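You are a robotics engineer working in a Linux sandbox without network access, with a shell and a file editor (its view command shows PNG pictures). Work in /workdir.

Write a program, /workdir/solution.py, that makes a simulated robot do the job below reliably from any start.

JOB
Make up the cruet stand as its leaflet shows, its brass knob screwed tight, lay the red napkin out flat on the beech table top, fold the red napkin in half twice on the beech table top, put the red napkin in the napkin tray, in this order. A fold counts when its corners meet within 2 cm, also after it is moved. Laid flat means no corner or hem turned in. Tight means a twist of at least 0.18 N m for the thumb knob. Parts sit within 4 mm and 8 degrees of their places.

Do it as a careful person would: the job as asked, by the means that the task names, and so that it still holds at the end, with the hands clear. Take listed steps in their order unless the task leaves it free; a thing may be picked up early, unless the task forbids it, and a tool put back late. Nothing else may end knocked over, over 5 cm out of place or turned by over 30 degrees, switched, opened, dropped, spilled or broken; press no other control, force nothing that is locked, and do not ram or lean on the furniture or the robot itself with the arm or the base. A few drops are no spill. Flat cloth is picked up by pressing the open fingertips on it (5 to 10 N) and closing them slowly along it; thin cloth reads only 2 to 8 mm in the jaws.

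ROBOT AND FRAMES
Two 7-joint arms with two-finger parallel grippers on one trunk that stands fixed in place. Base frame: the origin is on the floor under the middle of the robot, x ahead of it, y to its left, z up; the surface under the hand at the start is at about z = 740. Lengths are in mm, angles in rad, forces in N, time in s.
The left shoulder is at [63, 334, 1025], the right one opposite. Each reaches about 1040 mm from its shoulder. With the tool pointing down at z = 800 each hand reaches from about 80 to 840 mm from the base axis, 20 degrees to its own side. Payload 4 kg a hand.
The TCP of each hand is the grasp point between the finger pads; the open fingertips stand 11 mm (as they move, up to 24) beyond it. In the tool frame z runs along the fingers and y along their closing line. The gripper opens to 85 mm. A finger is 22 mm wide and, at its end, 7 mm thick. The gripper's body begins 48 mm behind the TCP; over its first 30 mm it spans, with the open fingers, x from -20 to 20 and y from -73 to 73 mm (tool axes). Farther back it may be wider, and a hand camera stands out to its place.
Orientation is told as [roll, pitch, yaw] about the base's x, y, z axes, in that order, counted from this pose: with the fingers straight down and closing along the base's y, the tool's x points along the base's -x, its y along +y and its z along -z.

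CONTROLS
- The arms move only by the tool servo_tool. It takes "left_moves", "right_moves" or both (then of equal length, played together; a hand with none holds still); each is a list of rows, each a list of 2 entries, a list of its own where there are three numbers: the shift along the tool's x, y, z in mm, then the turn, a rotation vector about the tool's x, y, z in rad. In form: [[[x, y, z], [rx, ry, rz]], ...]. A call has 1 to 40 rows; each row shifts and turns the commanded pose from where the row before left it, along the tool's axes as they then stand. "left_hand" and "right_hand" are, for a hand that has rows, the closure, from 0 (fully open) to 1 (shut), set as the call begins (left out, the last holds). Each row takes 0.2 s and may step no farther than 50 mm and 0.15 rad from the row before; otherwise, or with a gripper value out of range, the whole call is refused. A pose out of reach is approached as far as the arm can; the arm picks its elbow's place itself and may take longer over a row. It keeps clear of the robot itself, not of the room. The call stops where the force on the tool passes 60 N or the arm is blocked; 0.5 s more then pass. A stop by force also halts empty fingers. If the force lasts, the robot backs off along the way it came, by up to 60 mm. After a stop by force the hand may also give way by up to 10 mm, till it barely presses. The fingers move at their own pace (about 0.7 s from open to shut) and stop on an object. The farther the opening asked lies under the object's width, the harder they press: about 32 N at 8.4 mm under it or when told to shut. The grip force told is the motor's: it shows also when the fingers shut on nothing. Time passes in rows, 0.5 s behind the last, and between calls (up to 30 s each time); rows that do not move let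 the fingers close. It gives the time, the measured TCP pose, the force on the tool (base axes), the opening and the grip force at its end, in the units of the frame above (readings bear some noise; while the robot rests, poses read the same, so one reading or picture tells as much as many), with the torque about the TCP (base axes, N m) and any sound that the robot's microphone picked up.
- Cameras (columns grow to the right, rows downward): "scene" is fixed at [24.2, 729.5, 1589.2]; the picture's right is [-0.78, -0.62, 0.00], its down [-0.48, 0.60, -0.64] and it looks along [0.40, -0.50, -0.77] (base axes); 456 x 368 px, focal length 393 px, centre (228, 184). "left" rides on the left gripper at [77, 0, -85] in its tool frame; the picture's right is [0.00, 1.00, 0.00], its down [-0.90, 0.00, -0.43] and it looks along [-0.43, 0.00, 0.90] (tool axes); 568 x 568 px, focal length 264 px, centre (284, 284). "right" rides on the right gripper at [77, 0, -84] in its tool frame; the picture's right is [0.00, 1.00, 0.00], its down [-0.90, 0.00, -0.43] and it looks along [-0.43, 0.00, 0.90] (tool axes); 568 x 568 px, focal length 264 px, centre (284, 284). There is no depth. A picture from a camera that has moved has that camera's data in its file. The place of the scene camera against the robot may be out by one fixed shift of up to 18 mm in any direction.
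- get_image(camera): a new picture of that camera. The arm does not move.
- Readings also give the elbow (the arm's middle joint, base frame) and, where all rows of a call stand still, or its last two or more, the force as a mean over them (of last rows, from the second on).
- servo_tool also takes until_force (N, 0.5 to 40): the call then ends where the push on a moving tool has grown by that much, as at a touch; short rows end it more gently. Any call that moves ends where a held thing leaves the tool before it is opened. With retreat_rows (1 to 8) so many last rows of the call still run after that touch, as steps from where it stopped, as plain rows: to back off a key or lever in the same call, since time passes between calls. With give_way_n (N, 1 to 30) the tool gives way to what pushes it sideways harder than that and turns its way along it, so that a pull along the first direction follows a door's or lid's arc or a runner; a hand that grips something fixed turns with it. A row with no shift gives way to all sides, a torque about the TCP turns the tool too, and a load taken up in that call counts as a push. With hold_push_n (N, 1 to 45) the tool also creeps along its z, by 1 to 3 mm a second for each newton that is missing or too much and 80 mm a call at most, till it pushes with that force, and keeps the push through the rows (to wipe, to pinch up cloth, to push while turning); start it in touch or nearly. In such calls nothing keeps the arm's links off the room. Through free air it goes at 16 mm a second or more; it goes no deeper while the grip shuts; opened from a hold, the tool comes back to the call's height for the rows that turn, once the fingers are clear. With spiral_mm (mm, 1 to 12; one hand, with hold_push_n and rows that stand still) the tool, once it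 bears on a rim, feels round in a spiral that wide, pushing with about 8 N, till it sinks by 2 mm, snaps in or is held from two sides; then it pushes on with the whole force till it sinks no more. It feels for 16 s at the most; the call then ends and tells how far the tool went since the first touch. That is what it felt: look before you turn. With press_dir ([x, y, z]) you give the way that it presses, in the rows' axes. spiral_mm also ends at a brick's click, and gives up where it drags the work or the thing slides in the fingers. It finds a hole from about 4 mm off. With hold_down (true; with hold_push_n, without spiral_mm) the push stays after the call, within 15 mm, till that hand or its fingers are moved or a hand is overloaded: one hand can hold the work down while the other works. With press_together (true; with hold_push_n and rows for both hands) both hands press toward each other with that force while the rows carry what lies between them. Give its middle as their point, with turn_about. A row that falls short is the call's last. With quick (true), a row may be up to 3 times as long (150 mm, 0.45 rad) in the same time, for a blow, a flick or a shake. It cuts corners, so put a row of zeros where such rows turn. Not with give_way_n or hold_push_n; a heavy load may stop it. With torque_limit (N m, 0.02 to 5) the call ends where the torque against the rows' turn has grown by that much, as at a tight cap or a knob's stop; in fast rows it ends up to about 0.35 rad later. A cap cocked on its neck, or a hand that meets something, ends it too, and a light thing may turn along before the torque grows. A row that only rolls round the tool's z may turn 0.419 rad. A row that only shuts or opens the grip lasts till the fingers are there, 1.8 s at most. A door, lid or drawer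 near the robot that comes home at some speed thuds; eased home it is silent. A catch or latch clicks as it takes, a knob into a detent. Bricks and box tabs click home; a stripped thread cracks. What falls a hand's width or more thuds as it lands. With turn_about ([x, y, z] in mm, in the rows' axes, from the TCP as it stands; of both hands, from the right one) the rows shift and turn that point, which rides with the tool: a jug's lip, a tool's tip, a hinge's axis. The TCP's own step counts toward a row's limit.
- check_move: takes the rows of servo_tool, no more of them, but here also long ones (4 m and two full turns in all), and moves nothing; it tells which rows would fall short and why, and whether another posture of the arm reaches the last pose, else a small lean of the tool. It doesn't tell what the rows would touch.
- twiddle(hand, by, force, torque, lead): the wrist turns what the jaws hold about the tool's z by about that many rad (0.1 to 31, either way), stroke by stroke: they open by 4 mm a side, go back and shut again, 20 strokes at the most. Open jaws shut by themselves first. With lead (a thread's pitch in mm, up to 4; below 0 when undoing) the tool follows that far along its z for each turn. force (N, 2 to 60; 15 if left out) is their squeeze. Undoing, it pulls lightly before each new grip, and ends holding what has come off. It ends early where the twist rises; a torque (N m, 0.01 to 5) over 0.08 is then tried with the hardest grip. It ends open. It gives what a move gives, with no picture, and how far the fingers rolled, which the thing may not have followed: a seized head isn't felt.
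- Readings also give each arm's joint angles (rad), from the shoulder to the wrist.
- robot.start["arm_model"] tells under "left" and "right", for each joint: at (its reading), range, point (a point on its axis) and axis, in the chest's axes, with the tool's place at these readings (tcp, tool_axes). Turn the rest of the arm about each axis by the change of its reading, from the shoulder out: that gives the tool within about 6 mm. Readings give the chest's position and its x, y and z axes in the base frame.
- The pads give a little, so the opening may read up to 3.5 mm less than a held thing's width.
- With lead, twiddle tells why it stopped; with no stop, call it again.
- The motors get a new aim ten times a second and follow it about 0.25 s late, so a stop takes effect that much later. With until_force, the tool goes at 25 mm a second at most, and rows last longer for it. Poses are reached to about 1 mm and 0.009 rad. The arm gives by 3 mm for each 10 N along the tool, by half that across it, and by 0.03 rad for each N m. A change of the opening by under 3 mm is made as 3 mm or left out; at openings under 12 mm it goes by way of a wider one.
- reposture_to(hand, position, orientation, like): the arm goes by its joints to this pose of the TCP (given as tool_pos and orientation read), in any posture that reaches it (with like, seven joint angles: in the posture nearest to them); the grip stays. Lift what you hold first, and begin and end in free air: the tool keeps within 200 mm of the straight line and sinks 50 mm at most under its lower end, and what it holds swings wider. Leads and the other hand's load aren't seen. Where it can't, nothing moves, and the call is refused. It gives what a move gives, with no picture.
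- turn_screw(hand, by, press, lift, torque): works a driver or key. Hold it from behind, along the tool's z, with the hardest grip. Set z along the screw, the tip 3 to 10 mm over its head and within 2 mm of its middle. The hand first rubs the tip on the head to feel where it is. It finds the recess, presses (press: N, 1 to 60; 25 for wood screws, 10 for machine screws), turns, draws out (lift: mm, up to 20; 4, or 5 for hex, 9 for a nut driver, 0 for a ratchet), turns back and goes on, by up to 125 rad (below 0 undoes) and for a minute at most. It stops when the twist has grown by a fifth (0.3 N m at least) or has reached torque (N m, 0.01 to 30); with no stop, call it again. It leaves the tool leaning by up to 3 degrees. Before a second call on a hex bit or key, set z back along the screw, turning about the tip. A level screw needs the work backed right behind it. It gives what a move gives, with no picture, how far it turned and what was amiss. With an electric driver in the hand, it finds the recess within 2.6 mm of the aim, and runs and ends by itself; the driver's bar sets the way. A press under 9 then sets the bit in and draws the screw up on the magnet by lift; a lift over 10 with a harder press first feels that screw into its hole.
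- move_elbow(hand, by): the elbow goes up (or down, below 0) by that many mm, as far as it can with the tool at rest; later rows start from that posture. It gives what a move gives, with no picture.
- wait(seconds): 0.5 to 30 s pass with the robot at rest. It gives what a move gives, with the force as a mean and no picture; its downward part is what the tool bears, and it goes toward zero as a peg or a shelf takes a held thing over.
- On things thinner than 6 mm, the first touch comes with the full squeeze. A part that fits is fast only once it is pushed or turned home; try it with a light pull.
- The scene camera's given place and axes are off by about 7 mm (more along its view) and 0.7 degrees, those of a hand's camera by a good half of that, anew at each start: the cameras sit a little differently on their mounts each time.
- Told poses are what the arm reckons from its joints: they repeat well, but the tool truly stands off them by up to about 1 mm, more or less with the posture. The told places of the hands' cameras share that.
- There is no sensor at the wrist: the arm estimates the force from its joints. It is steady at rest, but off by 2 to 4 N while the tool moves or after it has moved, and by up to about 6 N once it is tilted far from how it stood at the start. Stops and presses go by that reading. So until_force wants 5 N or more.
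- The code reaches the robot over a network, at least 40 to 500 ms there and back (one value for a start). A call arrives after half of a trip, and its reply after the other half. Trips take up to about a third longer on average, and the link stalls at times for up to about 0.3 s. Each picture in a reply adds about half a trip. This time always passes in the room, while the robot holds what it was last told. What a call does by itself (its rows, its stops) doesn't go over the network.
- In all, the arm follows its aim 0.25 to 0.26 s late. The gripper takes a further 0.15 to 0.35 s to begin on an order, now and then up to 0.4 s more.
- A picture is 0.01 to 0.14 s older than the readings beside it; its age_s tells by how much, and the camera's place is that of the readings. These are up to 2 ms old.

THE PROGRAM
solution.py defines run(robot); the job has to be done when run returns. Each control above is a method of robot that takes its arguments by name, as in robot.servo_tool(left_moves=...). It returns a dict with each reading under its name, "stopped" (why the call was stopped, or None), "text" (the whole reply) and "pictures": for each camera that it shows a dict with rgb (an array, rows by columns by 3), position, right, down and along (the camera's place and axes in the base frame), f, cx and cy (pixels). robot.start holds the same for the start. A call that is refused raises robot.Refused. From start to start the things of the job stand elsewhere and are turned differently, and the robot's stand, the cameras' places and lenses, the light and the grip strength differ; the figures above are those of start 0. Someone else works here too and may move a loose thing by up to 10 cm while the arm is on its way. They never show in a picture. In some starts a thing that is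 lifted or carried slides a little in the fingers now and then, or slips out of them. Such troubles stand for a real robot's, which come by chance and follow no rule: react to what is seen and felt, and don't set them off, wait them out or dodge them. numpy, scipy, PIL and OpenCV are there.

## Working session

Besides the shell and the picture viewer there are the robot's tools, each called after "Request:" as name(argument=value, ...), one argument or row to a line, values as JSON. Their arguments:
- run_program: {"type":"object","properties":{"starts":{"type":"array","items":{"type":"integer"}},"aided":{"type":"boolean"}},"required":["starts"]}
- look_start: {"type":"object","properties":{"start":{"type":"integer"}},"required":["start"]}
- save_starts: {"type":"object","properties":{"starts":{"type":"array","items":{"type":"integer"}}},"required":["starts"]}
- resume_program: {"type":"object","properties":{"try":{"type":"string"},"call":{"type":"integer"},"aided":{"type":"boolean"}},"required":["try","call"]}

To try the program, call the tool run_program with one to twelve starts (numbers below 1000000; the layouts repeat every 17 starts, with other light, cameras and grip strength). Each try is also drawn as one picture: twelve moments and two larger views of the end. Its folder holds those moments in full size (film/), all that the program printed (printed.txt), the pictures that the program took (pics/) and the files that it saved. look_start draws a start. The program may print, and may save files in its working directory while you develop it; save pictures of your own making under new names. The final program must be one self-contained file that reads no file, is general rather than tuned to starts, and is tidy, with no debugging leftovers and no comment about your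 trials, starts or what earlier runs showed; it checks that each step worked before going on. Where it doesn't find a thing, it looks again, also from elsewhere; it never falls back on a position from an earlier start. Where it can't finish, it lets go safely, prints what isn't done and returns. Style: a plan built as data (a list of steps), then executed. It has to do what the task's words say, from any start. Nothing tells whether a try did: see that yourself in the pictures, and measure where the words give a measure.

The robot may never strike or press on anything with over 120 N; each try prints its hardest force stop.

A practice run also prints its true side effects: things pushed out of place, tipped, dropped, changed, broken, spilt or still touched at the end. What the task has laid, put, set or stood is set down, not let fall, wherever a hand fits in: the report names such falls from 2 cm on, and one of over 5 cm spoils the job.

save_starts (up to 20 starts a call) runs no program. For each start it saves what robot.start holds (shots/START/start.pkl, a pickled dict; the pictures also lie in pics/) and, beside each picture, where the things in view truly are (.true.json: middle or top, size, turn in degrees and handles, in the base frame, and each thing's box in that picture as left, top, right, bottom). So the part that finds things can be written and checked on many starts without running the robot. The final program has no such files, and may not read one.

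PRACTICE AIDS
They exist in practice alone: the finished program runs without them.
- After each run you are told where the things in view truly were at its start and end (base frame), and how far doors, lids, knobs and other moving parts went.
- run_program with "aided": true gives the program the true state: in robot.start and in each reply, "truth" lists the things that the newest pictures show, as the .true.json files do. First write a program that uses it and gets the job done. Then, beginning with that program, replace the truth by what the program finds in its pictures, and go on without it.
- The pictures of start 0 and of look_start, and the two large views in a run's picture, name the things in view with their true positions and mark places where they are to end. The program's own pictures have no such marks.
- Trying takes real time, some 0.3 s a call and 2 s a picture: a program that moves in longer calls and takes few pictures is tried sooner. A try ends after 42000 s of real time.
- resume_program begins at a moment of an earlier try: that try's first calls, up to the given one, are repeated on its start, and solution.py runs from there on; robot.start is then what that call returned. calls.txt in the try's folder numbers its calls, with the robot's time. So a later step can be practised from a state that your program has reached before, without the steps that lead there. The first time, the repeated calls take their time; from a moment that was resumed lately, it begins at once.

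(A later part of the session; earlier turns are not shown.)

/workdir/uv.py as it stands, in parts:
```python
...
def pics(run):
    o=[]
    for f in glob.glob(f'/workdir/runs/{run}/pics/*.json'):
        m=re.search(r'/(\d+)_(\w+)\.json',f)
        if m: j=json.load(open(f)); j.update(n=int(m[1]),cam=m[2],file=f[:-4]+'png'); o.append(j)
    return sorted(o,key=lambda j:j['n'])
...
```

```bash
cd /workdir; for s in 238 239 240 241 242 243 244 245 246 247; do echo "== $s"; cat runs/187_start$s/printed.txt | cut -c1-200; tail -1 runs/187_start$s/calls.txt | cut -c1-150; done; ls runs/187_start242
```

```text
== 238
Trouble with 'check the first fold': the corners of the napkin do not meet
Trouble with 'check the first fold': the corners of the napkin do not meet
Trouble with 'fold the napkin in half': the fingers did not take the corners cleanly
Trouble with 'fold the napkin in half': the fingers took too much or too little of the corners
All steps are done.
1089 1993.7 s servo_tool
== 239
Trouble with 'start the knob on the thread': the thumb knob is no longer where it was
Trouble with 'lay the napkin out flat': stopped in row 1 (right hand): the arm was blocked (hand on something outside); the commanded pose is now the measured one
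All steps are done.
622 1374.2 s servo_tool
== 240
Trouble with 'check the first fold': the corners of the napkin do not meet
All steps are done.
887 1931.0 s servo_tool
== 241
Trouble with 'check the first fold': the corners of the napkin do not meet
Trouble with 'check the first fold': the corners of the napkin do not meet
Trouble with 'check the first fold': the corners of the napkin do not meet
Trouble with 'fold the napkin in half': the fingers took too much or too little of the corners
Trouble with 'check the first fold': the corners of the napkin do not meet
Trouble with 'fold the napkin in half': the fingers took too much or too little of the corners
Trouble with 'check the second fold': the corners of the napkin do not meet
Trouble with 'lay the napkin out flat': the napkin would not lie flat
Trouble with 'fold the napkin in half': the fingers took too much or too little of the corners
Trouble with 'check the first fold': the napkin does not lie folded
Trouble with 'fold the napkin in half': the fingers took too much or too little of the corners
Trouble with 'check the second fold': the corners of the napkin do not meet
Trouble with 'check the napkin in the tray': the corners of the napkin do not meet
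Not done: check the napkin in the tray; draw the right hand clear; check the cruet stand again; draw the left hand clear
3152 5766.8 s servo_tool
== 242
Trouble with 'start the knob on the thread': stopped in row 3 (left hand): the held thing left the tool; the commanded pose is now the measured one
Trouble with 'put the rice vinegar cruet in its well': stopped in row 3 (left hand): the held thing left the tool; the commanded pose is now the measured one
Trouble with 'put the pepper shaker in its well': stopped in row 11 (left hand): the held thing left the tool; the commanded pose is now the measured one
Trouble with 'make room on the beech top': stopped in row 6 (left hand): the held thing left the tool; the commanded pose is now the measured one
Trouble with 'fold the napkin in half again': stopped in row 4 (left hand): the force on the tool passed its limit at 69 N (the readings are from after the stop) (hand on the other arm); the commanded
Trouble with 'check the first fold': the corners of the napkin do not meet
Trouble with 'fold the napkin in half again': stopped in row 5 (left hand): the force on the tool passed its limit at 86 N (the readings are from after the stop) (hand on the other arm); the commanded
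Trouble with 'check the first fold': the napkin does not lie folded
Trouble with 'check the second fold': the corners of the napkin do not meet
Trouble with 'lay the napkin out flat': the napkin is not in the right hand
Trouble with 'check the napkin in the tray': the napkin does not lie folded in the tray
Trouble with 'fold the napkin in half': the fingers took too much or too little of the corners
Trouble with 'check the napkin in the tray': the corners of the napkin do not meet
Trouble with 'fold the napkin in half': the fingers did not take the corners cleanly
Trouble with 'fold the napkin in half': the fingers took too much or too little of the corners
Trouble with 'check the first fold': the corners of the napkin do not meet
Not done: check the first fold; fold the napkin in half again; check the second fold; put the napkin in the tray; check the napkin in the tray; draw the right hand clear; check the cruet stand again; 
3024 5543.7 s servo_tool
== 243
All steps are done.
603 1241.0 s servo_tool
== 244
Trouble with 'put the post over the rod': the handle post does not go home
Trouble with 'put the rice vinegar cruet in its well': stopped in row 3 (left hand): the held thing left the tool; the commanded pose is now the measured one
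Trouble with 'put the salt shaker in its well': stopped in row 9 (left hand): the held thing left the tool; the commanded pose is now the measured one
Trouble with 'put the salt shaker in its well': stopped in row 1 (left hand): the held thing left the tool; the commanded pose is now the measured one
Trouble with 'put the salt shaker in its well': stopped in row 3 (left hand): the held thing left the tool; the commanded pose is now the measured one
Trouble with 'put the salt shaker in its well': stopped in row 3 (left hand): the held thing left the tool; the commanded pose is now the measured one
Trouble with 'check the napkin in the tray': the corners of the napkin do not meet
Trouble with 'check the first fold': the corners of the napkin do not meet
Trouble with 'fold the napkin in half': the fingers took too much or too little of the corners
All steps are done.
1896 3445.6 s servo_tool
== 245
Trouble with 'put the pepper shaker in its well': stopped in row 11 (left hand): the held thing left the tool; the commanded pose is now the measured one
Trouble with 'fold the napkin in half': the fingers took too much or too little of the corners
Trouble with 'check the first fold': the corners of the napkin do not meet
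Trouble with 'lay the napkin out flat': the napkin is not in the right hand
All steps are done.
1462 2696.2 s servo_tool
== 246
Trouble with 'make room on the beech top': stopped in row 1 (left hand): the held thing left the tool; the commanded pose is now the measured one
Trouble with 'check the first fold': the corners of the napkin do not meet
All steps are done.
743 1741.7 s servo_tool
== 247
All steps are done.
673 1654.4 s servo_tool
calls.txt
film
film.png
pics
printed.txt
solution.py
```

```bash
cd /workdir; head -3 runs/187_start242/calls.txt; grep -n "move_elbow" runs/187_start242/calls.txt | head -40; ls runs/187_start242/pics | wc -l; ls runs/187_start242/pics | head -6; cat src/a_core.py; cat src/d_place.py
```

```text
1 2.5 s servo_tool
2 11.2 s servo_tool
3 12.8 s servo_tool
758:758 1588.3 s move_elbow
1080:1080 2155.5 s move_elbow
1439:1439 2776.3 s move_elbow
1795:1795 3384.5 s move_elbow
1864:1864 3502.8 s move_elbow
2466:2466 4580.2 s move_elbow
2540:2540 4701.8 s move_elbow
862
000_left.json
000_left.png
000_right.json
000_right.png
000_scene.json
000_scene.png
"""Cruet stand and napkin: assemble the stand, then spread, fold and stow the napkin."""
import collections
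import contextlib
import functools
import itertools

import cv2
import numpy as np
from scipy import ndimage, optimize, spatial
from scipy.spatial.transform import Rotation

HANDS = ("left", "right")
UP = np.array([0.0, 0.0, 1.0])
TOOL_DOWN = np.diag([-1.0, 1.0, -1.0])
FULL_OPENING = 85.0


class Failed(Exception):
    """A step did not work out; the plan may try it again."""


class OutOfReach(Failed):
    """An arm fell short of a pose."""


# ---------------------------------------------------------------- geometry

def unit(v):
    v = np.asarray(v, float)
    return v / max(np.linalg.norm(v), 1e-9)


def turn(rotvec):
    return Rotation.from_rotvec(rotvec).as_matrix()


def rotvec_of(matrix):
    return Rotation.from_matrix(matrix).as_rotvec()


def wrap(angle):
    return (angle + np.pi) % (2 * np.pi) - np.pi


def heading(angle):
    return np.array([np.cos(angle), np.sin(angle), 0.0])


def bearing(v):
    return float(np.arctan2(v[1], v[0]))


def at(xy, z):
    return np.array([xy[0], xy[1], z], float)


def apart(a, b):
    return float(np.hypot(a[0] - b[0], a[1] - b[1]))


def down(yaw=0.0, lean=0.0, toward=None):
    """Tool axes: fingers down, camera trailing behind heading `yaw`, tips leaning `toward` a heading."""
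    toward = yaw if toward is None else toward
    return turn(np.cross(heading(toward), UP) * lean) @ turn(UP * yaw) @ TOOL_DOWN


def tip_reach(opening):
    """How far the fingertips stand beyond the TCP at this opening."""
    return float(np.interp(opening, [0, 20, 36, 50, 65, 85], [24.0, 23.8, 22.5, 20.5, 17.5, 11.0]))


# ---------------------------------------------------------------- arm model

class Arm:
    """Kinematics of one arm, to foresee what it reaches and how its wrist winds up."""

    def __init__(self, model, chest):
        self.zero = np.array(model["at"])
        self.limit = np.array(model["range"])
        self.points = np.array(model["point"]) + chest
        self.axes = np.array([unit(a) for a in model["axis"]])
        self.tcp = np.array(model["tcp"]) + chest
        self.tool = Rotation.from_matrix(np.array(model["tool_axes"]).T).as_matrix()
        self.shoulder = self.points[1]

    def forward(self, q):
        spins = turn(self.axes * (q - self.zero)[:, None])
        rot, shift, points, axes = np.eye(3), np.zeros(3), [], []
        for spin, point, axis in zip(spins, self.points, self.axes):
            points.append(rot @ point + shift)
            axes.append(rot @ axis)
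            shift = shift + rot @ (point - spin @ point)
            rot = rot @ spin
        return rot @ self.tcp + shift, rot @ self.tool, np.array(points), np.array(axes)

    def follow(self, q, poses):
        """Joint angles after tracking these poses with an endless last joint, and the worst miss in mm."""
        q, worst = np.array(q, float), 0.0
        low, high = self.limit[:6, 0] + 0.05, self.limit[:6, 1] - 0.05
        low[3] = 0.25
        for position, axes in poses:
            for _ in range(8):
                p, r, points, joints = self.forward(q)
                error = np.r_[(position - p) / 300, rotvec_of(axes @ r.T)]
                if np.linalg.norm(error) < 0.004:
                    break
                jac = np.vstack([np.cross(joints, p - points).T / 300, joints.T])
                ease = np.r_[np.clip(np.minimum(q[:6] - low, high - q[:6]) / 0.3, 0.15, 1), 1]
                step = ease * (jac.T @ np.linalg.solve(jac * ease @ jac.T + 2e-3 * np.eye(6), error))
                q += step / max(1.0, np.abs(step).max() / 0.4)
                q[:6] = np.clip(q[:6], low, high)
            worst = max(worst, 300 * np.linalg.norm(error))
        return q, worst

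    def stretch(self, position, axes):
        """Share of the arm's length that it takes to put the wrist behind this pose."""
        hand = np.linalg.norm(self.tcp - self.points[5])
        length = np.linalg.norm(self.points[3] - self.points[1]) + np.linalg.norm(self.points[5] - self.points[3])
        return np.linalg.norm(position - hand * axes[:, 2] - self.shoulder) / length


# ---------------------------------------------------------------- motion

def glide(start, end, count, spin=0):
    """Poses on the straight way from one pose to another, with `spin` more full turns of the wrist."""
    swing = rotvec_of(start[1].T @ end[1])
    return [(start[0] + (end[0] - start[0]) * t, start[1] @ turn(swing * t) @ turn(UP * 2 * np.pi * spin * t))
            for t in np.arange(1, count + 1) / count]


def rows_along(start, path):
    """The servo rows that lead from a pose through these others."""
    return [[(r.T @ (position - p)).tolist(), rotvec_of(r.T @ axes).tolist()]
            for (p, r), (position, axes) in zip([start, *path], path)]


def rows_needed(start, end, step, spin=0, swing=0.14):
    twist = rotvec_of(start[1].T @ end[1])
    angle = np.hypot(np.linalg.norm(twist[:2]), twist[2] + 2 * np.pi * spin)
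    if spin:
        angle += np.linalg.norm(twist[:2])
    return int(max(1, np.ceil(np.linalg.norm(end[0] - start[0]) / step), np.ceil(angle / swing)))


class Body:
    """The robot's two hands: readings, the poses last commanded, and moves in the base frame."""

    def __init__(self, robot):
        self.robot = robot
        self.now = dict(robot.start)
        chest = np.array(self.now["chest position"], float)
        self.arms = {h: Arm(robot.start["arm_model"][h], chest) for h in HANDS}
        self.aim = {h: self.pose(h) for h in HANDS}
        self.heeds_losses = True

    def pose(self, hand):
        axes = Rotation.from_euler("xyz", self.now[hand + "_orientation"]).as_matrix() @ TOOL_DOWN
        return np.array(self.now[hand + "_tool_pos"], float), axes

    def width(self, hand):
        return self.now[hand + "_grip_width"]

    def force(self, hand):
        return np.array(self.now[hand + "_wrist_force"], float)

    def joints(self, hand):
        return np.array(self.now[hand + "_joint angles"], float)

    def call(self, control, **arguments):
        try:
            reply = getattr(self.robot, control)(**arguments)
        except self.robot.Refused as refusal:
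            raise Failed(f"{control} was refused: {refusal}") from refusal
        self.now.update(reply)
        return reply

    def play(self, paths, opening=None, **options):
        """Lead the hands through these poses, one a row. Tells whether an awaited touch ended the move."""
        for hand, width in (opening or {}).items():
            options[hand + "_hand"] = float(np.clip(1 - width / FULL_OPENING, 0, 1))
        total = len(next(iter(paths.values())))
        for first in range(0, total, 40):
            moves = {}
            for hand, path in paths.items():
                moves[hand + "_moves"] = rows_along(self.aim[hand], path[first:first + 40])
                self.aim[hand] = path[first:first + 40][-1]
            reply = self.call("servo_tool", **moves, **options)
            stopped = reply["stopped"]
            for hand in paths:
                (p, r), (aim_p, aim_r) = self.pose(hand), self.aim[hand]
                miss = max(np.linalg.norm(p - aim_p), 100 * np.linalg.norm(rotvec_of(r.T @ aim_r)))
                if stopped or miss > 2.5:
                    self.aim[hand] = (p, r)
                if miss > 10 and not stopped and any(hand in key and "out of reach" in key for key in reply):
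                    raise OutOfReach(f"the {hand} hand cannot reach {np.round(aim_p)}")
            if stopped and ("spiral_mm" in options or "until_force" in options and "changed by" in stopped):
                return True
            if stopped and (self.heeds_losses or "left the tool" not in stopped):
                raise Failed(stopped)
        return False

    def reaches(self, hand, poses):
        """Ask the robot whether the hand gets through these poses from where it is."""
        reply = self.robot.check_move(**{hand + "_moves": rows_along(self.aim[hand], poses)})
        return "fall short" not in reply["text"]

    def untangle(self, hand, position, axes):
        """Bring an arm into a pose by its joints, with its elbow straight up."""
        arm, like = self.arms[hand], np.array([0, 0.6, 0, 1.2, 0, 1.35, 0])
        for _ in range(4):
            like[[2, 4]] = 0
            like, _ = arm.follow(like, glide(arm.forward(like)[:2], (position, axes), 12))
        self.call("reposture_to", hand=hand, position=position.tolist(), like=np.clip(wrap(like), -3, 3).tolist(),
                  orientation=Rotation.from_matrix(axes @ TOOL_DOWN).as_euler("xyz").tolist())
        self.aim[hand] = self.pose(hand)

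    def foresee(self, hand, poses):
        """Joint angles and worst miss if the hand went through these poses by the short way."""
        way, last = [], self.aim[hand]
        for pose in poses:
            way += glide(last, pose, rows_needed(last, pose, 80, swing=0.35))
            last = pose
        return self.arms[hand].follow(self.joints(hand), way)

    def move(self, goals, step=45.0, swing=0.14, unwind=False, then=(), **options):
        """Move hands straight to {hand: (position, axes)}; with `unwind` the wrist may go the long way round."""
        goals = {h: (np.array(p, float), self.aim[h][1] if r is None else r) for h, (p, r) in goals.items()}
        spins = dict.fromkeys(goals, 0)
        if unwind:
            for hand, goal in goals.items():
                joints = np.array([self.foresee(hand, [goal, *then][:n + 1])[0] for n in range(len(then) + 1)])
                winding = joints[:, 6] + 0.85 * joints[:, 4]
                middle = (winding.max() + winding.min()) / 2
                if np.abs(joints[:, 6]).max() > 2.6 and abs(middle) > np.pi + 0.2:
                    arm = self.arms[hand]
                    spins[hand] = -int(np.sign(middle) * np.sign(arm.axes[6] @ arm.tool[:, 2]))
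        count = max(rows_needed(self.aim[h], g, step, spins[h], swing) for h, g in goals.items())
        return self.play({h: glide(self.aim[h], g, count, spins[h]) for h, g in goals.items()}, **options)

    def go(self, hand, position, axes=None, opening=None, **options):
        opening = None if opening is None else {hand: opening}
        return self.move({hand: (position, axes)}, opening=opening, **options)

    def shift(self, hand, by, **options):
        return self.go(hand, self.aim[hand][0] + np.array(by, float), **options)

    def jaws(self, hand, opening, rows=1, **options):
        return self.play({hand: [self.aim[hand]] * rows}, {hand: opening}, **options)

    def leaning(self, hand, position, axes, most=0.97):
        """These axes, with the fingers leaned away from the shoulder as far as it takes to reach a position."""
        arm = self.arms[hand]
        hinge = np.cross(heading(bearing(position - arm.shoulder)), UP)
        leaned = [turn(hinge * lean) @ axes for lean in np.arange(0, 0.9, 0.04)]
        return next((r for r in leaned if arm.stretch(position, r) < most), leaned[-1])

    def settle(self, hand, position, axes, within=0.6):
        """Trim the commanded pose till the measured one is where it should be."""
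        for _ in range(4):
            p, r = self.pose(hand)
            if np.linalg.norm(position - p) < within and np.linalg.norm(rotvec_of(r.T @ axes)) < 0.008:
                break
            aim_p, aim_r = self.aim[hand]
            self.go(hand, aim_p + 0.8 * (position - p), turn(0.8 * rotvec_of(axes @ r.T)) @ aim_r)


# ---------------------------------------------------------------- the workplace

CLEAR = ROD_TOP + 24
PARKED = {"left": (at([480, 420], 1080), down(np.pi)), "right": (at([480, -400], 1080), down(-1.2))}
EASY = {"left": down(0.6), "right": down(-0.6)}


class Workplace:
    """The robot at the table: looking, and crossing the table above all that stands on it."""

    def __init__(self, robot):
        self.body = Body(robot)
        self.eyes = {hand: Eye() for hand in HANDS}
        self.table = None

    def look(self, hand):
        picture = self.body.call("get_image", camera=hand)["pictures"][hand]
        return View(picture, self.eyes[hand], self.body.pose(hand), self.body.width(hand))

    def travel(self, hand, position, axes, level=CLEAR + 14, opening=None, then=()):
        """Cross to above a position; an empty hand that gets stuck on the way is untangled at its home."""
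        try:
            self.cross(hand, position, axes, level, opening, then)
        except OutOfReach:
            if opening is None:
                raise
            here = self.body.aim[hand][0]
            self.body.untangle(hand, at((here + 3 * PARKED[hand][0]) / 4, 1100), down(bearing(axes[:, 1]) - np.pi / 2))
            self.cross(hand, position, axes, level, opening, then)

    def cross(self, hand, position, axes, level, opening, then):
        """Rise to a level and cross to above a position; the hand turns only well back from the leaflet."""
        body = self.body
        here, start_axes = body.aim[hand]
        start, end = at(here, max(here[2], level)), at(position, max(position[2], level))

        def kept_back(point):
            limit = self.table.leaflet_foot - 40 + 0.37 * (point[2] - 900) if self.table else np.inf
            return np.r_[min(point[0], limit), point[1:]] if point[2] < 1040 else point

        for point, wanted, crossing in ((start, start_axes, False), (kept_back(start), start_axes, False),
                                        (kept_back(end), axes, True), (end, axes, False)):
            if crossing or np.linalg.norm(point - body.aim[hand][0]) > 1:
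                body.go(hand, point, body.leaning(hand, point, wanted, 0.985), unwind=crossing,
                        opening=opening if crossing else None, then=[(position, axes), *then])

    def view_from(self, hand, position, axes):
        self.travel(hand, position, axes, opening=FULL_OPENING)
        return self.look(hand)

    def lower(self, hand, position, axes, force=10):
        """Go down to a pose, feeling for things in the way."""
        for _ in range(3):
            before = self.body.pose(hand)[0]
            if not self.body.go(hand, position, axes, step=20, until_force=force):
                return
            if np.linalg.norm(self.body.pose(hand)[0] - before) < 6:
                break
        raise Failed(f"something is in the way of the {hand} hand")

    def withdraw(self, hand):
        """Raise an empty hand clear of the table, whatever posture it was left in."""
        position, axes = self.body.aim[hand]
        self.travel(hand, position, axes, CLEAR + 60, opening=self.body.width(hand))
        self.travel(hand, position, EASY[hand], CLEAR + 60, opening=FULL_OPENING)

    def park(self, hand):
        """Take a hand out of the way, and right its elbow if that has drifted to one side."""
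        self.travel(hand, *PARKED[hand], opening=FULL_OPENING)
        if abs(self.body.joints(hand)[2]) > 0.8:
            with contextlib.suppress(Failed):
                self.body.untangle(hand, *PARKED[hand])
```

```bash
cd /workdir; cat uw.py; echo -----; cat uv.py; echo -----; cat v7.py; echo -----; cat ds3.py; echo ----; cat fin.py; echo ----; cat mk.sh; echo ---; cat src/z_dev.py; sed -n 233,270p src/h_napkin.py
```

```text
exec(open('/workdir/dv.py').read()); exec(open('/workdir/uv.py').read().split('if __name')[0])
def log(*a): LOG.append(a)
def DEV(*a): pass
LOG=[]
def uviews(run):
    P=[j for j in pics(run) if j['cam']=='right']; eye=Eye()
    M=np.array([[0,1,0],[-0.9015,0,-0.4327],[-0.4327,0,0.9015]]).T
    s=[j for j in P if j['n']>50][:4]; C=np.array([s[0]['right'],s[0]['down'],s[0]['along']]).T; M=TOOL_DOWN.T@C; off=TOOL_DOWN.T@(np.array(s[0]['position'])-[420,-350,1060])
    def mk(j,w=85):
        ax=Rotation.from_matrix(np.array([j['right'],j['down'],j['along']]).T@M.T).as_matrix(); p=dict(j); p['rgb']=np.ascontiguousarray(cv2.imread(j['file'])[:,:,::-1])
        v=View(p,eye,(np.array(j['position'])-ax@off,ax),w); v.rgb=p['rgb']; v.n=j['n']; v.cam='right'; return v
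    calibrate(eye,[mk(j) for j in s]); return P,mk
-----
"""sheets from the pictures of unaided runs"""
import json,glob,cv2,numpy as np,sys,re
def pics(run):
    o=[]
    for f in glob.glob(f'/workdir/runs/{run}/pics/*.json'):
        m=re.search(r'/(\d+)_(\w+)\.json',f)
        if m: j=json.load(open(f)); j.update(n=int(m[1]),cam=m[2],file=f[:-4]+'png'); o.append(j)
    return sorted(o,key=lambda j:j['n'])
def rect2(j,c,half,size,z=741):
    g=(np.arange(size)-size/2+.5)*half*2/size; P=np.stack([*np.meshgrid(c[0]-g,c[1]-g,indexing='ij'),np.full((size,size),z)],-1)-j['position']
    d=P@j['along']; im=cv2.imread(j['file'])
    if half/size>1.2: im=cv2.GaussianBlur(im,(0,0),0.6)
    im=cv2.remap(im,(j['cx']+j['f']*(P@j['right'])/d).astype('f'),(j['cy']+j['f']*(P@j['down'])/d).astype('f'),cv2.INTER_CUBIC)
    cv2.putText(im,str(j['n']),(2,12),0,.42,(0,255,0),1); return im
def sheet2(ims,cols,name='/workdir/v/a.png'):
    ims=ims+[ims[0]*0]*(-len(ims)%cols); cv2.imwrite(name,np.vstack([np.hstack(ims[i:i+cols]) for i in range(0,len(ims),cols)]))
def looks(run): return [j for j in pics(run) if j['cam']=='right' and abs(j['position'][2]-1124)<5 and j['position'][1]>-180 and j['along'][0]>0.3]
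if __name__=='__main__':
    L=looks(sys.argv[1]); print(len(L)); a,b=int(sys.argv[2]),int(sys.argv[3])
    sheet2([rect2(j,np.array(j['position'])+[90,0,0],250,140) for j in L[a:b]],10)
-----
exec(open('/workdir/uw.py').read())
D=pickle.load(open('/workdir/ds3.pkl','rb'))
def cl(d):
    c=Cloth.__new__(Cloth); c.__dict__.update(d); return c
for d in D: d['S']=spatial.distance.pdist(d['C']).max(); d['S2']=spatial.distance.pdist(d['C'][:,:2]).max()
D.sort(key=lambda d:d['S'])
def steps(d,k=5,cos=-0.8):
    A=cl(d); f,s=-d['ah'],-d['le']; tip=A.tip(f+s); line=ndimage.gaussian_filter1d(A.outline,1,axis=0,mode='wrap')
    b,a=np.roll(line,k,0)-line,np.roll(line,-k,0)-line; sh=(a*b).sum(1)/np.linalg.norm(a,axis=1)/np.linalg.norm(b,axis=1); sh[(a+b)@(f+s)>0]=-1
    i=(sh==ndimage.maximum_filter1d(sh,9,mode='wrap'))&(sh>cos)&(np.linalg.norm(line-tip,axis=1)<42)
    return list(A.outline[i])
def cells(d):
    B=cl(d['big']); tip=B.tip(-d['ah']-d['le']); g=np.arange(0,170.)
    p=pick(B.pale,(tip+g[:,None,None]*d['ah']+g[:,None]*d['le']-B.origin)[...,1::-1]); p=ndimage.uniform_filter(p,36)
    return max(p[i-12:i+13,j-12:j+13].min() for i in (69,128) for j in (69,128))
def meas(d):
    A=cl(d); f,s=-d['ah'],-d['le']; tip=A.tip(f+s); near=A.outline[np.linalg.norm(A.outline-tip,axis=1)<42]
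    ends=[near[np.argmax(near@w)] for w in (f+0.38*s,s+0.38*f)]; e=apart(*ends); t=max(apart(d['top'],p) for p in (tip,*ends))
    return e,t,spatial.distance.pdist(np.array([d['top'],tip,*ends,*steps(d)])).max()
if __name__=='__main__':
  o=[]
  for d in D:
    e,t,n=meas(d); ok=e<16.5 and t<19.5 and d['flat']>.55 and d['up']<=11
    if ok: o.append(f"{d['S']:.0f}/{d['S2']:.0f}{d['kind'][0]} {e:.0f} {t:.0f} {n:.0f} c{cells(d)*100:.0f}")
    else: o.append(f"{d['S']:.0f}REJ")
  print(' | '.join(o))
-----
exec(open('/workdir/uw.py').read())
D=[]
def add(name,kind,o,a,C,z,b=None):
    try:
        big=Cloth([o],np.median(C,0)+[70,70,0],200,z); ah,le=big.directions(); A=Cloth([a],big.tip(-le-ah),110,z,600)
    except Failed: return
    top,flat=A.top_corner(-ah,-le); LOG.clear(); up=0
    if b is not None: A.stands_up(Cloth([b],big.tip(-le-ah),110,z,600),-ah,-le); up=LOG[-1][1]
    d=dict(name=name,kind=kind,C=C,ah=ah,le=le,top=top,flat=flat,up=up,outline=A.outline,mask=A.mask,origin=A.origin,red=mean_tint([a],'red',A.plane)>0,
      big=dict(outline=big.outline,mask=big.mask,origin=big.origin,middle=big.middle,pale=big.paleness(big.plane).astype('f')),im=rect(o,big.middle,110,130,z),near=rect(a,A.tip(-le-ah)+[20,20,0],45,180,z,C))
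    D.append(d)
for kind,over,z in (('c_packet','packet',745),('c_tray_top','stowed',750)):
    V=list(dataset(kind)); O=list(dataset(over))
    for a in V[::2]:
        if a.cam=='right' and a.run[:3]<'181': add(a.run[:3]+'/'+a.run.split('start')[-1],over,max((o for o in O if o.run==a.run and o.n<a.n),key=lambda o:o.n),a,a.C,z)
for d in sorted(glob.glob('/workdir/runs/18[1-5]_*')):
    run=d.split('/')[-1]
    try: E,st=state(int(run.split('start')[1]),run[:3]); R={r['n']:r for r in records(run) if r['cam']=='right'}
    except Exception: continue
    for k,n in re.findall(r'>> (packet|stowed) call (\d+)',open(d+'/log.txt').read()):
        n=int(n); nx=[m for m in sorted(R) if n<m<n+22 and R[m]['tag'].startswith('corner')]
        if nx and n in R: a=view(R[nx[0]],E); add(run[:3]+'/'+run[-3:],k,view(R[n],E),a,a.C,745 if k=='packet' else 750,view(R[nx[1]],E) if len(nx)>1 and run>'184' else None)
T={226:[[380,-397,750],[384,-391,747],[385,-391,746],[383,-389,760]],227:[[376,-444,746],[377,-434,747],[382,-444,754],[396,-444,754]],228:[[424,-333,759],[438,-333,745],[435,-328,762],[427,-331,759]],229:[[468,-391,750],[471,-400,746],[466,-403,751],[475,-399,751]],230:[[421,-451,746],[443,-458,747],[427,-435,747],[425,-432,747]],231:[[383,-443,748],[381,-431,761],[382,-436,746],[379,-434,746]],232:[[315,-402,748],[310,-394,754],[320,-394,753],[421,-226,746]],233:[[325,-384,748],[330,-386,746],[328,-379,746],[338,-378,745]],234:[[429,-317,747],[431,-310,746],[436,-307,749],[427,-306,747]],235:[[441,-447,752],[437,-446,751],[435,-446,750],[445,-441,755]],236:[[383,-337,750],[390,-339,749],[379,-331,751],[376,-330,749]]}
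for run,C in T.items():
    P,mk=uviews(f'186_start{run}'); V=[mk(j) for j in P[-3:]]; add(f'186/{run}','stowed',V[0],V[1],np.array(C,float),750,V[2])
pickle.dump(D,open('/workdir/ds3.pkl','wb')); print(len(D))
----
"""final build: strip the development hooks"""
import glob,re,ast
src=''.join(open(f).read() for f in sorted(glob.glob('/workdir/src/[a-y]_*.py')))
out=[l for l in src.split('\n') if not re.match(r'\s*(DEV|log)\(',l)]
s='\n'.join(out); assert 'DEV' not in s and '_n[' not in s and not re.search(r'(?<![.\w])log\(',s)
tree=ast.parse(s); open('/workdir/solution.py','w').write(s)
names=[n.name for n in ast.walk(tree) if isinstance(n,(ast.FunctionDef,ast.ClassDef))]+[t.id for n in tree.body if isinstance(n,ast.Assign) for x in n.targets for t in ast.walk(x) if isinstance(t,ast.Name)]
print('unused:',[n for n in names if len(re.findall(r'\b'+n+r'\b',s))<2 and n not in('run','__init__')])
for f in ast.walk(tree):
    if isinstance(f,ast.FunctionDef):
        st={n.id for n in ast.walk(f) if isinstance(n,ast.Name) and isinstance(n.ctx,ast.Store)}|{a.arg for a in f.args.args}; ld={n.id for n in ast.walk(f) if isinstance(n,ast.Name) and isinstance(n.ctx,ast.Load)}
        if st-ld-{'_','self'}: print('unused in',f.name,st-ld-{'_','self'})
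import builtins
known=set(dir(builtins))|{n.id for n in ast.walk(tree) if isinstance(n,ast.Name) and isinstance(n.ctx,ast.Store)}|set(names)|{a.arg for a in ast.walk(tree) if isinstance(a,ast.arg)}|{a.asname or a.name for a in ast.walk(tree) if isinstance(a,ast.alias)}|{h.name for h in ast.walk(tree) if isinstance(h,ast.ExceptHandler)}
print('undefined:',{n.id for n in ast.walk(tree) if isinstance(n,ast.Name)}-known,'lines',len(out),'widest',max(map(len,out)))
----
#!/bin/bash
cd /workdir; (cat src/[a-y]_*.py src/z_dev.py; echo "S=${S:-0}"; cat "$@") > solution.py; python3 -m py_compile solution.py
---

# ---- development aids
import time as _time, json as _json, pickle as _pickle, os as _os
_call=Body.call
_n=[0]
def log(*a):
    with open('log.txt','a') as f: _print(*a,file=f)
import builtins as _b
_print=_b.print
def _logged(self,control,**a):
    t=_time.time(); r=_call(self,control,**a); _n[0]+=1
    hs=[h for h in HANDS if h+'_moves' in a or a.get('hand')==h]
    if control=='get_image':
        if SAVE_PICS:
            c=dict(r['pictures'][a['camera']]); c['png']=cv2.imencode('.jpg',c.pop('rgb'),[cv2.IMWRITE_JPEG_QUALITY,93,cv2.IMWRITE_JPEG_SAMPLING_FACTOR,cv2.IMWRITE_JPEG_SAMPLING_FACTOR_444])[1]
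            with open('data.pkl','ab') as f: _pickle.dump(dict(n=_n[0],cam=a['camera'],pic=c,truth=r.get('truth'),tag=TAG[0],now={k:v for k,v in self.now.items() if k.startswith(('left_','right_'))}),f)
        n=[t for t in (r.get('truth') or []) if t['name']=='red napkin']
        if DEV_LOG: log(f'#{_n[0]}   pic',a['camera'],*([n[0].get('own_corners'),n[0].get('lies_open')] if n else []))
        return r
    extra={k:str(v)[:150] for k,v in r.items() if not k.startswith(('left_','right_','chest','left joints','right joints','stopped')) and k not in('text','truth','pictures','time_s')}
    if DEV_LOG and 'time_s' in r: log(f"#{_n[0]} {r['time_s']} {control[:5]}",*[f"{h[0].upper()}{len(a.get(h+'_moves',[]))} {np.round(r[h+'_tool_pos'],1).tolist()} {np.round(r[h+'_orientation'],2).tolist()} q{np.round(r[h+'_joint angles'][3:],1).tolist()} F{np.round(r[h+'_wrist_force']).astype(int).tolist()} w{r[h+'_grip_width']} g{r[h+'_grip_force']}" for h in hs],(r['stopped'] or '')[:75],f'[{_time.time()-t:.0f}s]',extra or '')
    return r
DEV_LOG=True
SAVE_PICS=True
TAG=['']
Body.call=_logged
_init=Body.__init__
def _init2(self,robot):
    if 'arm_model' not in robot.start:
        robot.start['arm_model']=_pickle.load(open('/workdir/shots/0/start.pkl','rb'))['arm_model']
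    if 'left_tool_pos' not in robot.start: robot.start.update(robot.wait(seconds=0.5))
    _init(self,robot)
Body.__init__=_init2
def thing(b,name):
    for t in b.now.get('truth') or []:
        if t['name']==name and 'centre' in t: return t
def pic(b,c): return b.call('get_image',camera=c)['pictures'][c]
def DEV(*a): pass
        elif length > 270 and depth < 210 and cloth.area > 0.77 * length * depth:
            sides = [(ahead * np.sign(ahead @ (cloth.middle - self.laid_by[0])) if self.laid_by else -ahead, left)]
        return [hem for hem in (self.hem(cloth, *side) for side in sides) if self.pinch_axes(hem)]

    def lay_flat(self):
        """Hang the napkin up and lay it down till it is spread, with no corner turned in; if that stalls, take it another way.

        Near corners that could not be taken for folding count as rumpled."""
        layered = self.folded
        for rounds in range(14):
            before, cloth = self.cloth, self.look()
            self.stalls = self.stalls + 1 if before and abs(cloth.area - before.area) < 0.06 * SIDE ** 2 else 0
            spread = cloth.area / SIDE ** 2
            flaws = cloth.flaws(0.55) if spread > 0.88 else []
            if self.retakes and not rounds:
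                flaws.append(-AHEAD)
            hems = self.hems(cloth, flaws)
            holds = (hems or self.holds(cloth))[:2] + [None]
            points = holds[self.stalls // 3 % len(holds)]
            DEV(self, "look", 1, cloth, points)
            log(">>   flaws", len(flaws), [round(p.likeness * 100) for p in cloth.peaks()])
            if spread > 0.915 and not flaws:
                return
            boxes = [box for box in (self.basket, self.tray) if np.mean(box.outside_by(cloth.outline) < 10) > 0.6]
            if boxes:
                self.draw_out(boxes[0])
            elif points and not (self.folded and spread < 0.3):
                way = AHEAD * np.sign(across(points["left"] - points["right"]) @ (cloth.middle - points["left"]))
                self.take(cloth, points, 36 if spread < 0.6 and (layered or hems or self.stalls) else 48)
                stubborn = spread > 0.75 and self.stalls >= (1 if flaws else 2)
                self.draw_down(self.hang(points, 380), AHEAD if stubborn else way)
                layered = False
            else:
                self.gather(cloth)
            self.folded = self.folded and bool(boxes)
        raise Failed("the napkin would not lie flat")

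    # ---- folding
```

```bash
cd /workdir; sed -n 750,805p runs/187_start242/calls.txt | tr '\n' ';' | sed 's/servo_tool/sv/g'; echo; sed -n 1075,1125p runs/187_start242/calls.txt | tr '\n' ';'| sed 's/servo_tool/sv/g'; echo;  sed -n 1435,1490p runs/187_start242/calls.txt | tr '\n' ';'| sed 's/servo_tool/sv/g'; echo; python3 - <<'E'
exec(open('/workdir/uv.py').read().split('if __name')[0])
for j in pics('187_start242'):
    if 745<j['n']<810 or 1070<j['n']<1130 or 1430<j['n']<1490 or 1790<j['n']<1840: print(j['n'],j['cam'],np.round(j['position']),np.round(j['along'],2),[k for k in j if k not in('n','cam','file','position','along','right','down','f','cx','cy')])
E
grep -l "other arm" runs/18[0-7]*/printed.txt runs/18[0-7]*/log.txt 2>/dev/null; grep -h "Trouble with 'fold the napkin in half again" runs/18[0-7]*/printed.txt | cut -c1-190 | sort | uniq -c
```

```text
750 1576.9 s sv;751 1578.1 s sv;752 1579.2 s sv;753 1580.2 s sv;754 1581.4 s sv;755 1581.6 s get_image;756 1584.7 s sv;757 1586.9 s sv;758 1588.3 s move_elbow;759 1590.7 s sv;760 1592.6 s sv;761 1593.8 s sv;762 1594.9 s sv;763 1596.2 s sv;764 1601.1 s sv;765 1602.2 s sv;766 1602.3 s get_image;767 1603.8 s sv;768 1604.8 s sv;769 1605.6 s sv;770 1606.4 s sv;771 1608.5 s sv;772 1609.8 s sv;773 1611.0 s sv;774 1612.2 s sv;775 1614.3 s sv;776 1616.5 s sv;777 1617.7 s sv;778 1619.2 s sv;779 1621.0 s sv;780 1622.2 s sv;781 1623.4 s sv;782 1625.3 s sv;783 1626.9 s sv;784 1628.0 s sv;785 1629.2 s sv;786 1631.2 s sv;787 1632.0 s sv;788 1636.4 s sv;789 1637.3 s sv;790 1641.3 s sv;791 1642.1 s sv;792 1643.4 s sv;793 1647.8 s sv;794 1654.8 s reposture_to;795 1657.3 s sv;796 1657.5 s get_image;797 1660.4 s sv;798 1660.5 s get_image;799 1662.3 s sv;800 1662.5 s get_image;801 1668.9 s sv;802 1670.0 s sv;803 1670.1 s get_image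;804 1671.5 s sv;805 1672.8 s sv;
1075 2148.1 s sv;1076 2149.3 s sv;1077 2149.4 s get_image;1078 2152.5 s sv;1079 2154.6 s sv;1080 2155.5 s move_elbow;1081 2157.7 s sv;1082 2159.6 s sv;1083 2160.8 s sv;1084 2161.8 s sv;1085 2163.3 s sv;1086 2167.7 s sv;1087 2168.6 s sv;1088 2169.8 s sv;1089 2169.9 s get_image;1090 2171.4 s sv;1091 2172.5 s sv;1092 2173.3 s sv;1093 2174.2 s sv;1094 2175.0 s sv;1095 2177.1 s sv;1096 2178.3 s sv;1097 2180.1 s sv;1098 2181.8 s sv;1099 2183.9 s sv;1100 2185.4 s sv;1101 2186.8 s sv;1102 2188.1 s sv;1103 2189.4 s sv;1104 2190.9 s sv;1105 2192.2 s sv;1106 2193.2 s sv;1107 2194.9 s sv;1108 2198.1 s sv;1109 2199.2 s sv;1110 2201.0 s sv;1111 2203.0 s sv;1112 2203.9 s sv;1113 2208.6 s sv;1114 2209.5 s sv;1115 2213.6 s sv;1116 2214.7 s sv;1117 2215.9 s sv;1118 2220.3 s sv;1119 2227.1 s reposture_to;1120 2228.7 s sv;1121 2228.9 s get_image;1122 2231.7 s sv;1123 2231.9 s get_image;1124 2234.5 s sv;1125 2234.6 s get_image;
1435 2768.9 s sv;1436 2769.0 s get_image;1437 2772.1 s sv;1438 2774.9 s sv;1439 2776.3 s move_elbow;1440 2778.5 s sv;1441 2781.1 s sv;1442 2782.4 s sv;1443 2783.7 s sv;1444 2785.0 s sv;1445 2789.3 s sv;1446 2790.2 s sv;1447 2791.2 s sv;1448 2791.4 s get_image;1449 2792.8 s sv;1450 2793.8 s sv;1451 2794.7 s sv;1452 2796.7 s sv;1453 2797.9 s sv;1454 2799.2 s sv;1455 2800.4 s sv;1456 2802.4 s sv;1457 2804.7 s sv;1458 2805.9 s sv;1459 2808.3 s sv;1460 2809.7 s sv;1461 2811.0 s sv;1462 2812.3 s sv;1463 2813.7 s sv;1464 2815.3 s sv;1465 2816.5 s sv;1466 2818.2 s sv;1467 2819.3 s sv;1468 2820.4 s sv;1469 2823.6 s sv;1470 2823.8 s get_image;1471 2825.1 s sv;1472 2825.2 s get_image;1473 2826.8 s sv;1474 2828.6 s sv;1475 2829.9 s sv;1476 2831.7 s sv;1477 2832.8 s sv;1478 2836.0 s sv;1479 2839.4 s reposture_to;1480 2843.0 s sv;1481 2843.1 s get_image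;1482 2846.0 s sv;1483 2846.1 s get_image;1484 2848.6 s sv;1485 2848.8 s get_image;1486 2854.4 s sv;1487 2855.5 s sv;1488 2855.6 s get_image;1489 2857.0 s sv;1490 2858.4 s sv;
757 right [ 404.   76. 1123.] [ 0.43 -0.   -0.9 ] ['age_s']
759 right [ 509. -147. 1126.] [ 0.6  0.  -0.8] ['age_s']
761 right [ 343. -145. 1143.] [ 0.43 -0.   -0.9 ] ['age_s']
765 right [378. 259. 901.] [-0.43  0.01 -0.9 ] ['age_s']
769 right [379. 140. 900.] [-0.43  0.   -0.9 ] ['age_s']
774 right [344. -52. 900.] [-0.43  0.   -0.9 ] ['age_s']
778 right [344.  68. 900.] [-0.43  0.   -0.9 ] ['age_s']
784 left [ 378.  144. 1084.] [-0.43  0.01 -0.9 ] ['age_s']
794 left [ 377.  170. 1085.] [-0.43 -0.   -0.9 ] ['age_s']
802 left [ 376.  176. 1086.] [-0.43 -0.01 -0.9 ] ['age_s']
1086 left [427. 200. 914.] [-0.43  0.   -0.9 ] ['age_s']
1087 right [428. -26. 913.] [-0.42 -0.   -0.91] ['age_s']
1089 left [416. 195. 895.] [-0.43  0.03 -0.9 ] ['age_s']
1090 right [403. -30. 894.] [-0.42  0.03 -0.91] ['age_s']
1108 right [ 403.   76. 1124.] [ 0.43 -0.   -0.9 ] ['age_s']
1111 right [372. 247. 901.] [-0.43 -0.   -0.9 ] ['age_s']
1115 right [372. 127. 902.] [-0.43 -0.   -0.9 ] ['age_s']
1119 right [353. -66. 901.] [-0.43 -0.   -0.9 ] ['age_s']
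1123 right [353.  54. 901.] [-0.43 -0.   -0.9 ] ['age_s']
1129 left [ 378.  133. 1084.] [-0.44  0.   -0.9 ] ['age_s']
1446 left [428. 199. 914.] [-0.43 -0.01 -0.9 ] ['age_s']
1447 right [428. -24. 912.] [-0.43 -0.   -0.9 ] ['age_s']
1449 left [402. 188. 895.] [-0.43  0.04 -0.9 ] ['age_s']
1450 right [378. -33. 893.] [-0.43  0.04 -0.9 ] ['age_s']
1467 right [ 406.   75. 1123.] [ 0.42 -0.   -0.91] ['age_s']
1470 right [ 508. -145. 1126.] [ 0.6 -0.  -0.8] ['age_s']
1472 right [ 342. -144. 1144.] [ 0.43 -0.   -0.9 ] ['age_s']
1475 right [369. 233. 900.] [-0.43  0.   -0.9 ] ['age_s']
1479 right [369. 113. 899.] [-0.43  0.   -0.9 ] ['age_s']
1483 right [312. -80. 900.] [-0.43  0.   -0.9 ] ['age_s']
1487 right [312.  39. 901.] [-0.43  0.   -0.9 ] ['age_s']
1800 left [428. 200. 914.] [-0.43 -0.   -0.9 ] ['age_s']
1801 right [428. -25. 910.] [-0.44  0.   -0.9 ] ['age_s']
1810 left [428. 199. 915.] [-0.43  0.   -0.9 ] ['age_s']
1811 right [428. -25. 911.] [-0.43 -0.   -0.9 ] ['age_s']
1813 left [413. 185. 896.] [-0.43  0.04 -0.9 ] ['age_s']
1814 right [394. -40. 893.] [-0.43  0.04 -0.9 ] ['age_s']
1831 right [ 404.   75. 1124.] [ 0.43  0.   -0.9 ] ['age_s']
1834 right [354. 232. 901.] [-0.43  0.   -0.9 ] ['age_s']
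1838 right [354. 112. 901.] [-0.43  0.   -0.9 ] ['age_s']
runs/184_start191/printed.txt
runs/187_start242/printed.txt
runs/182_start165/log.txt
runs/184_start191/log.txt
      1 Trouble with 'fold the napkin in half again': stopped in row 4 (left hand): the force on the tool passed its limit at 69 N (the readings are from after the stop) (hand on the other arm); the
      1 Trouble with 'fold the napkin in half again': stopped in row 5 (left hand): the force on the tool passed its limit at 86 N (the readings are from after the stop) (hand on the other arm); the
      1 Trouble with 'fold the napkin in half again': the fingers did not take all layers
```

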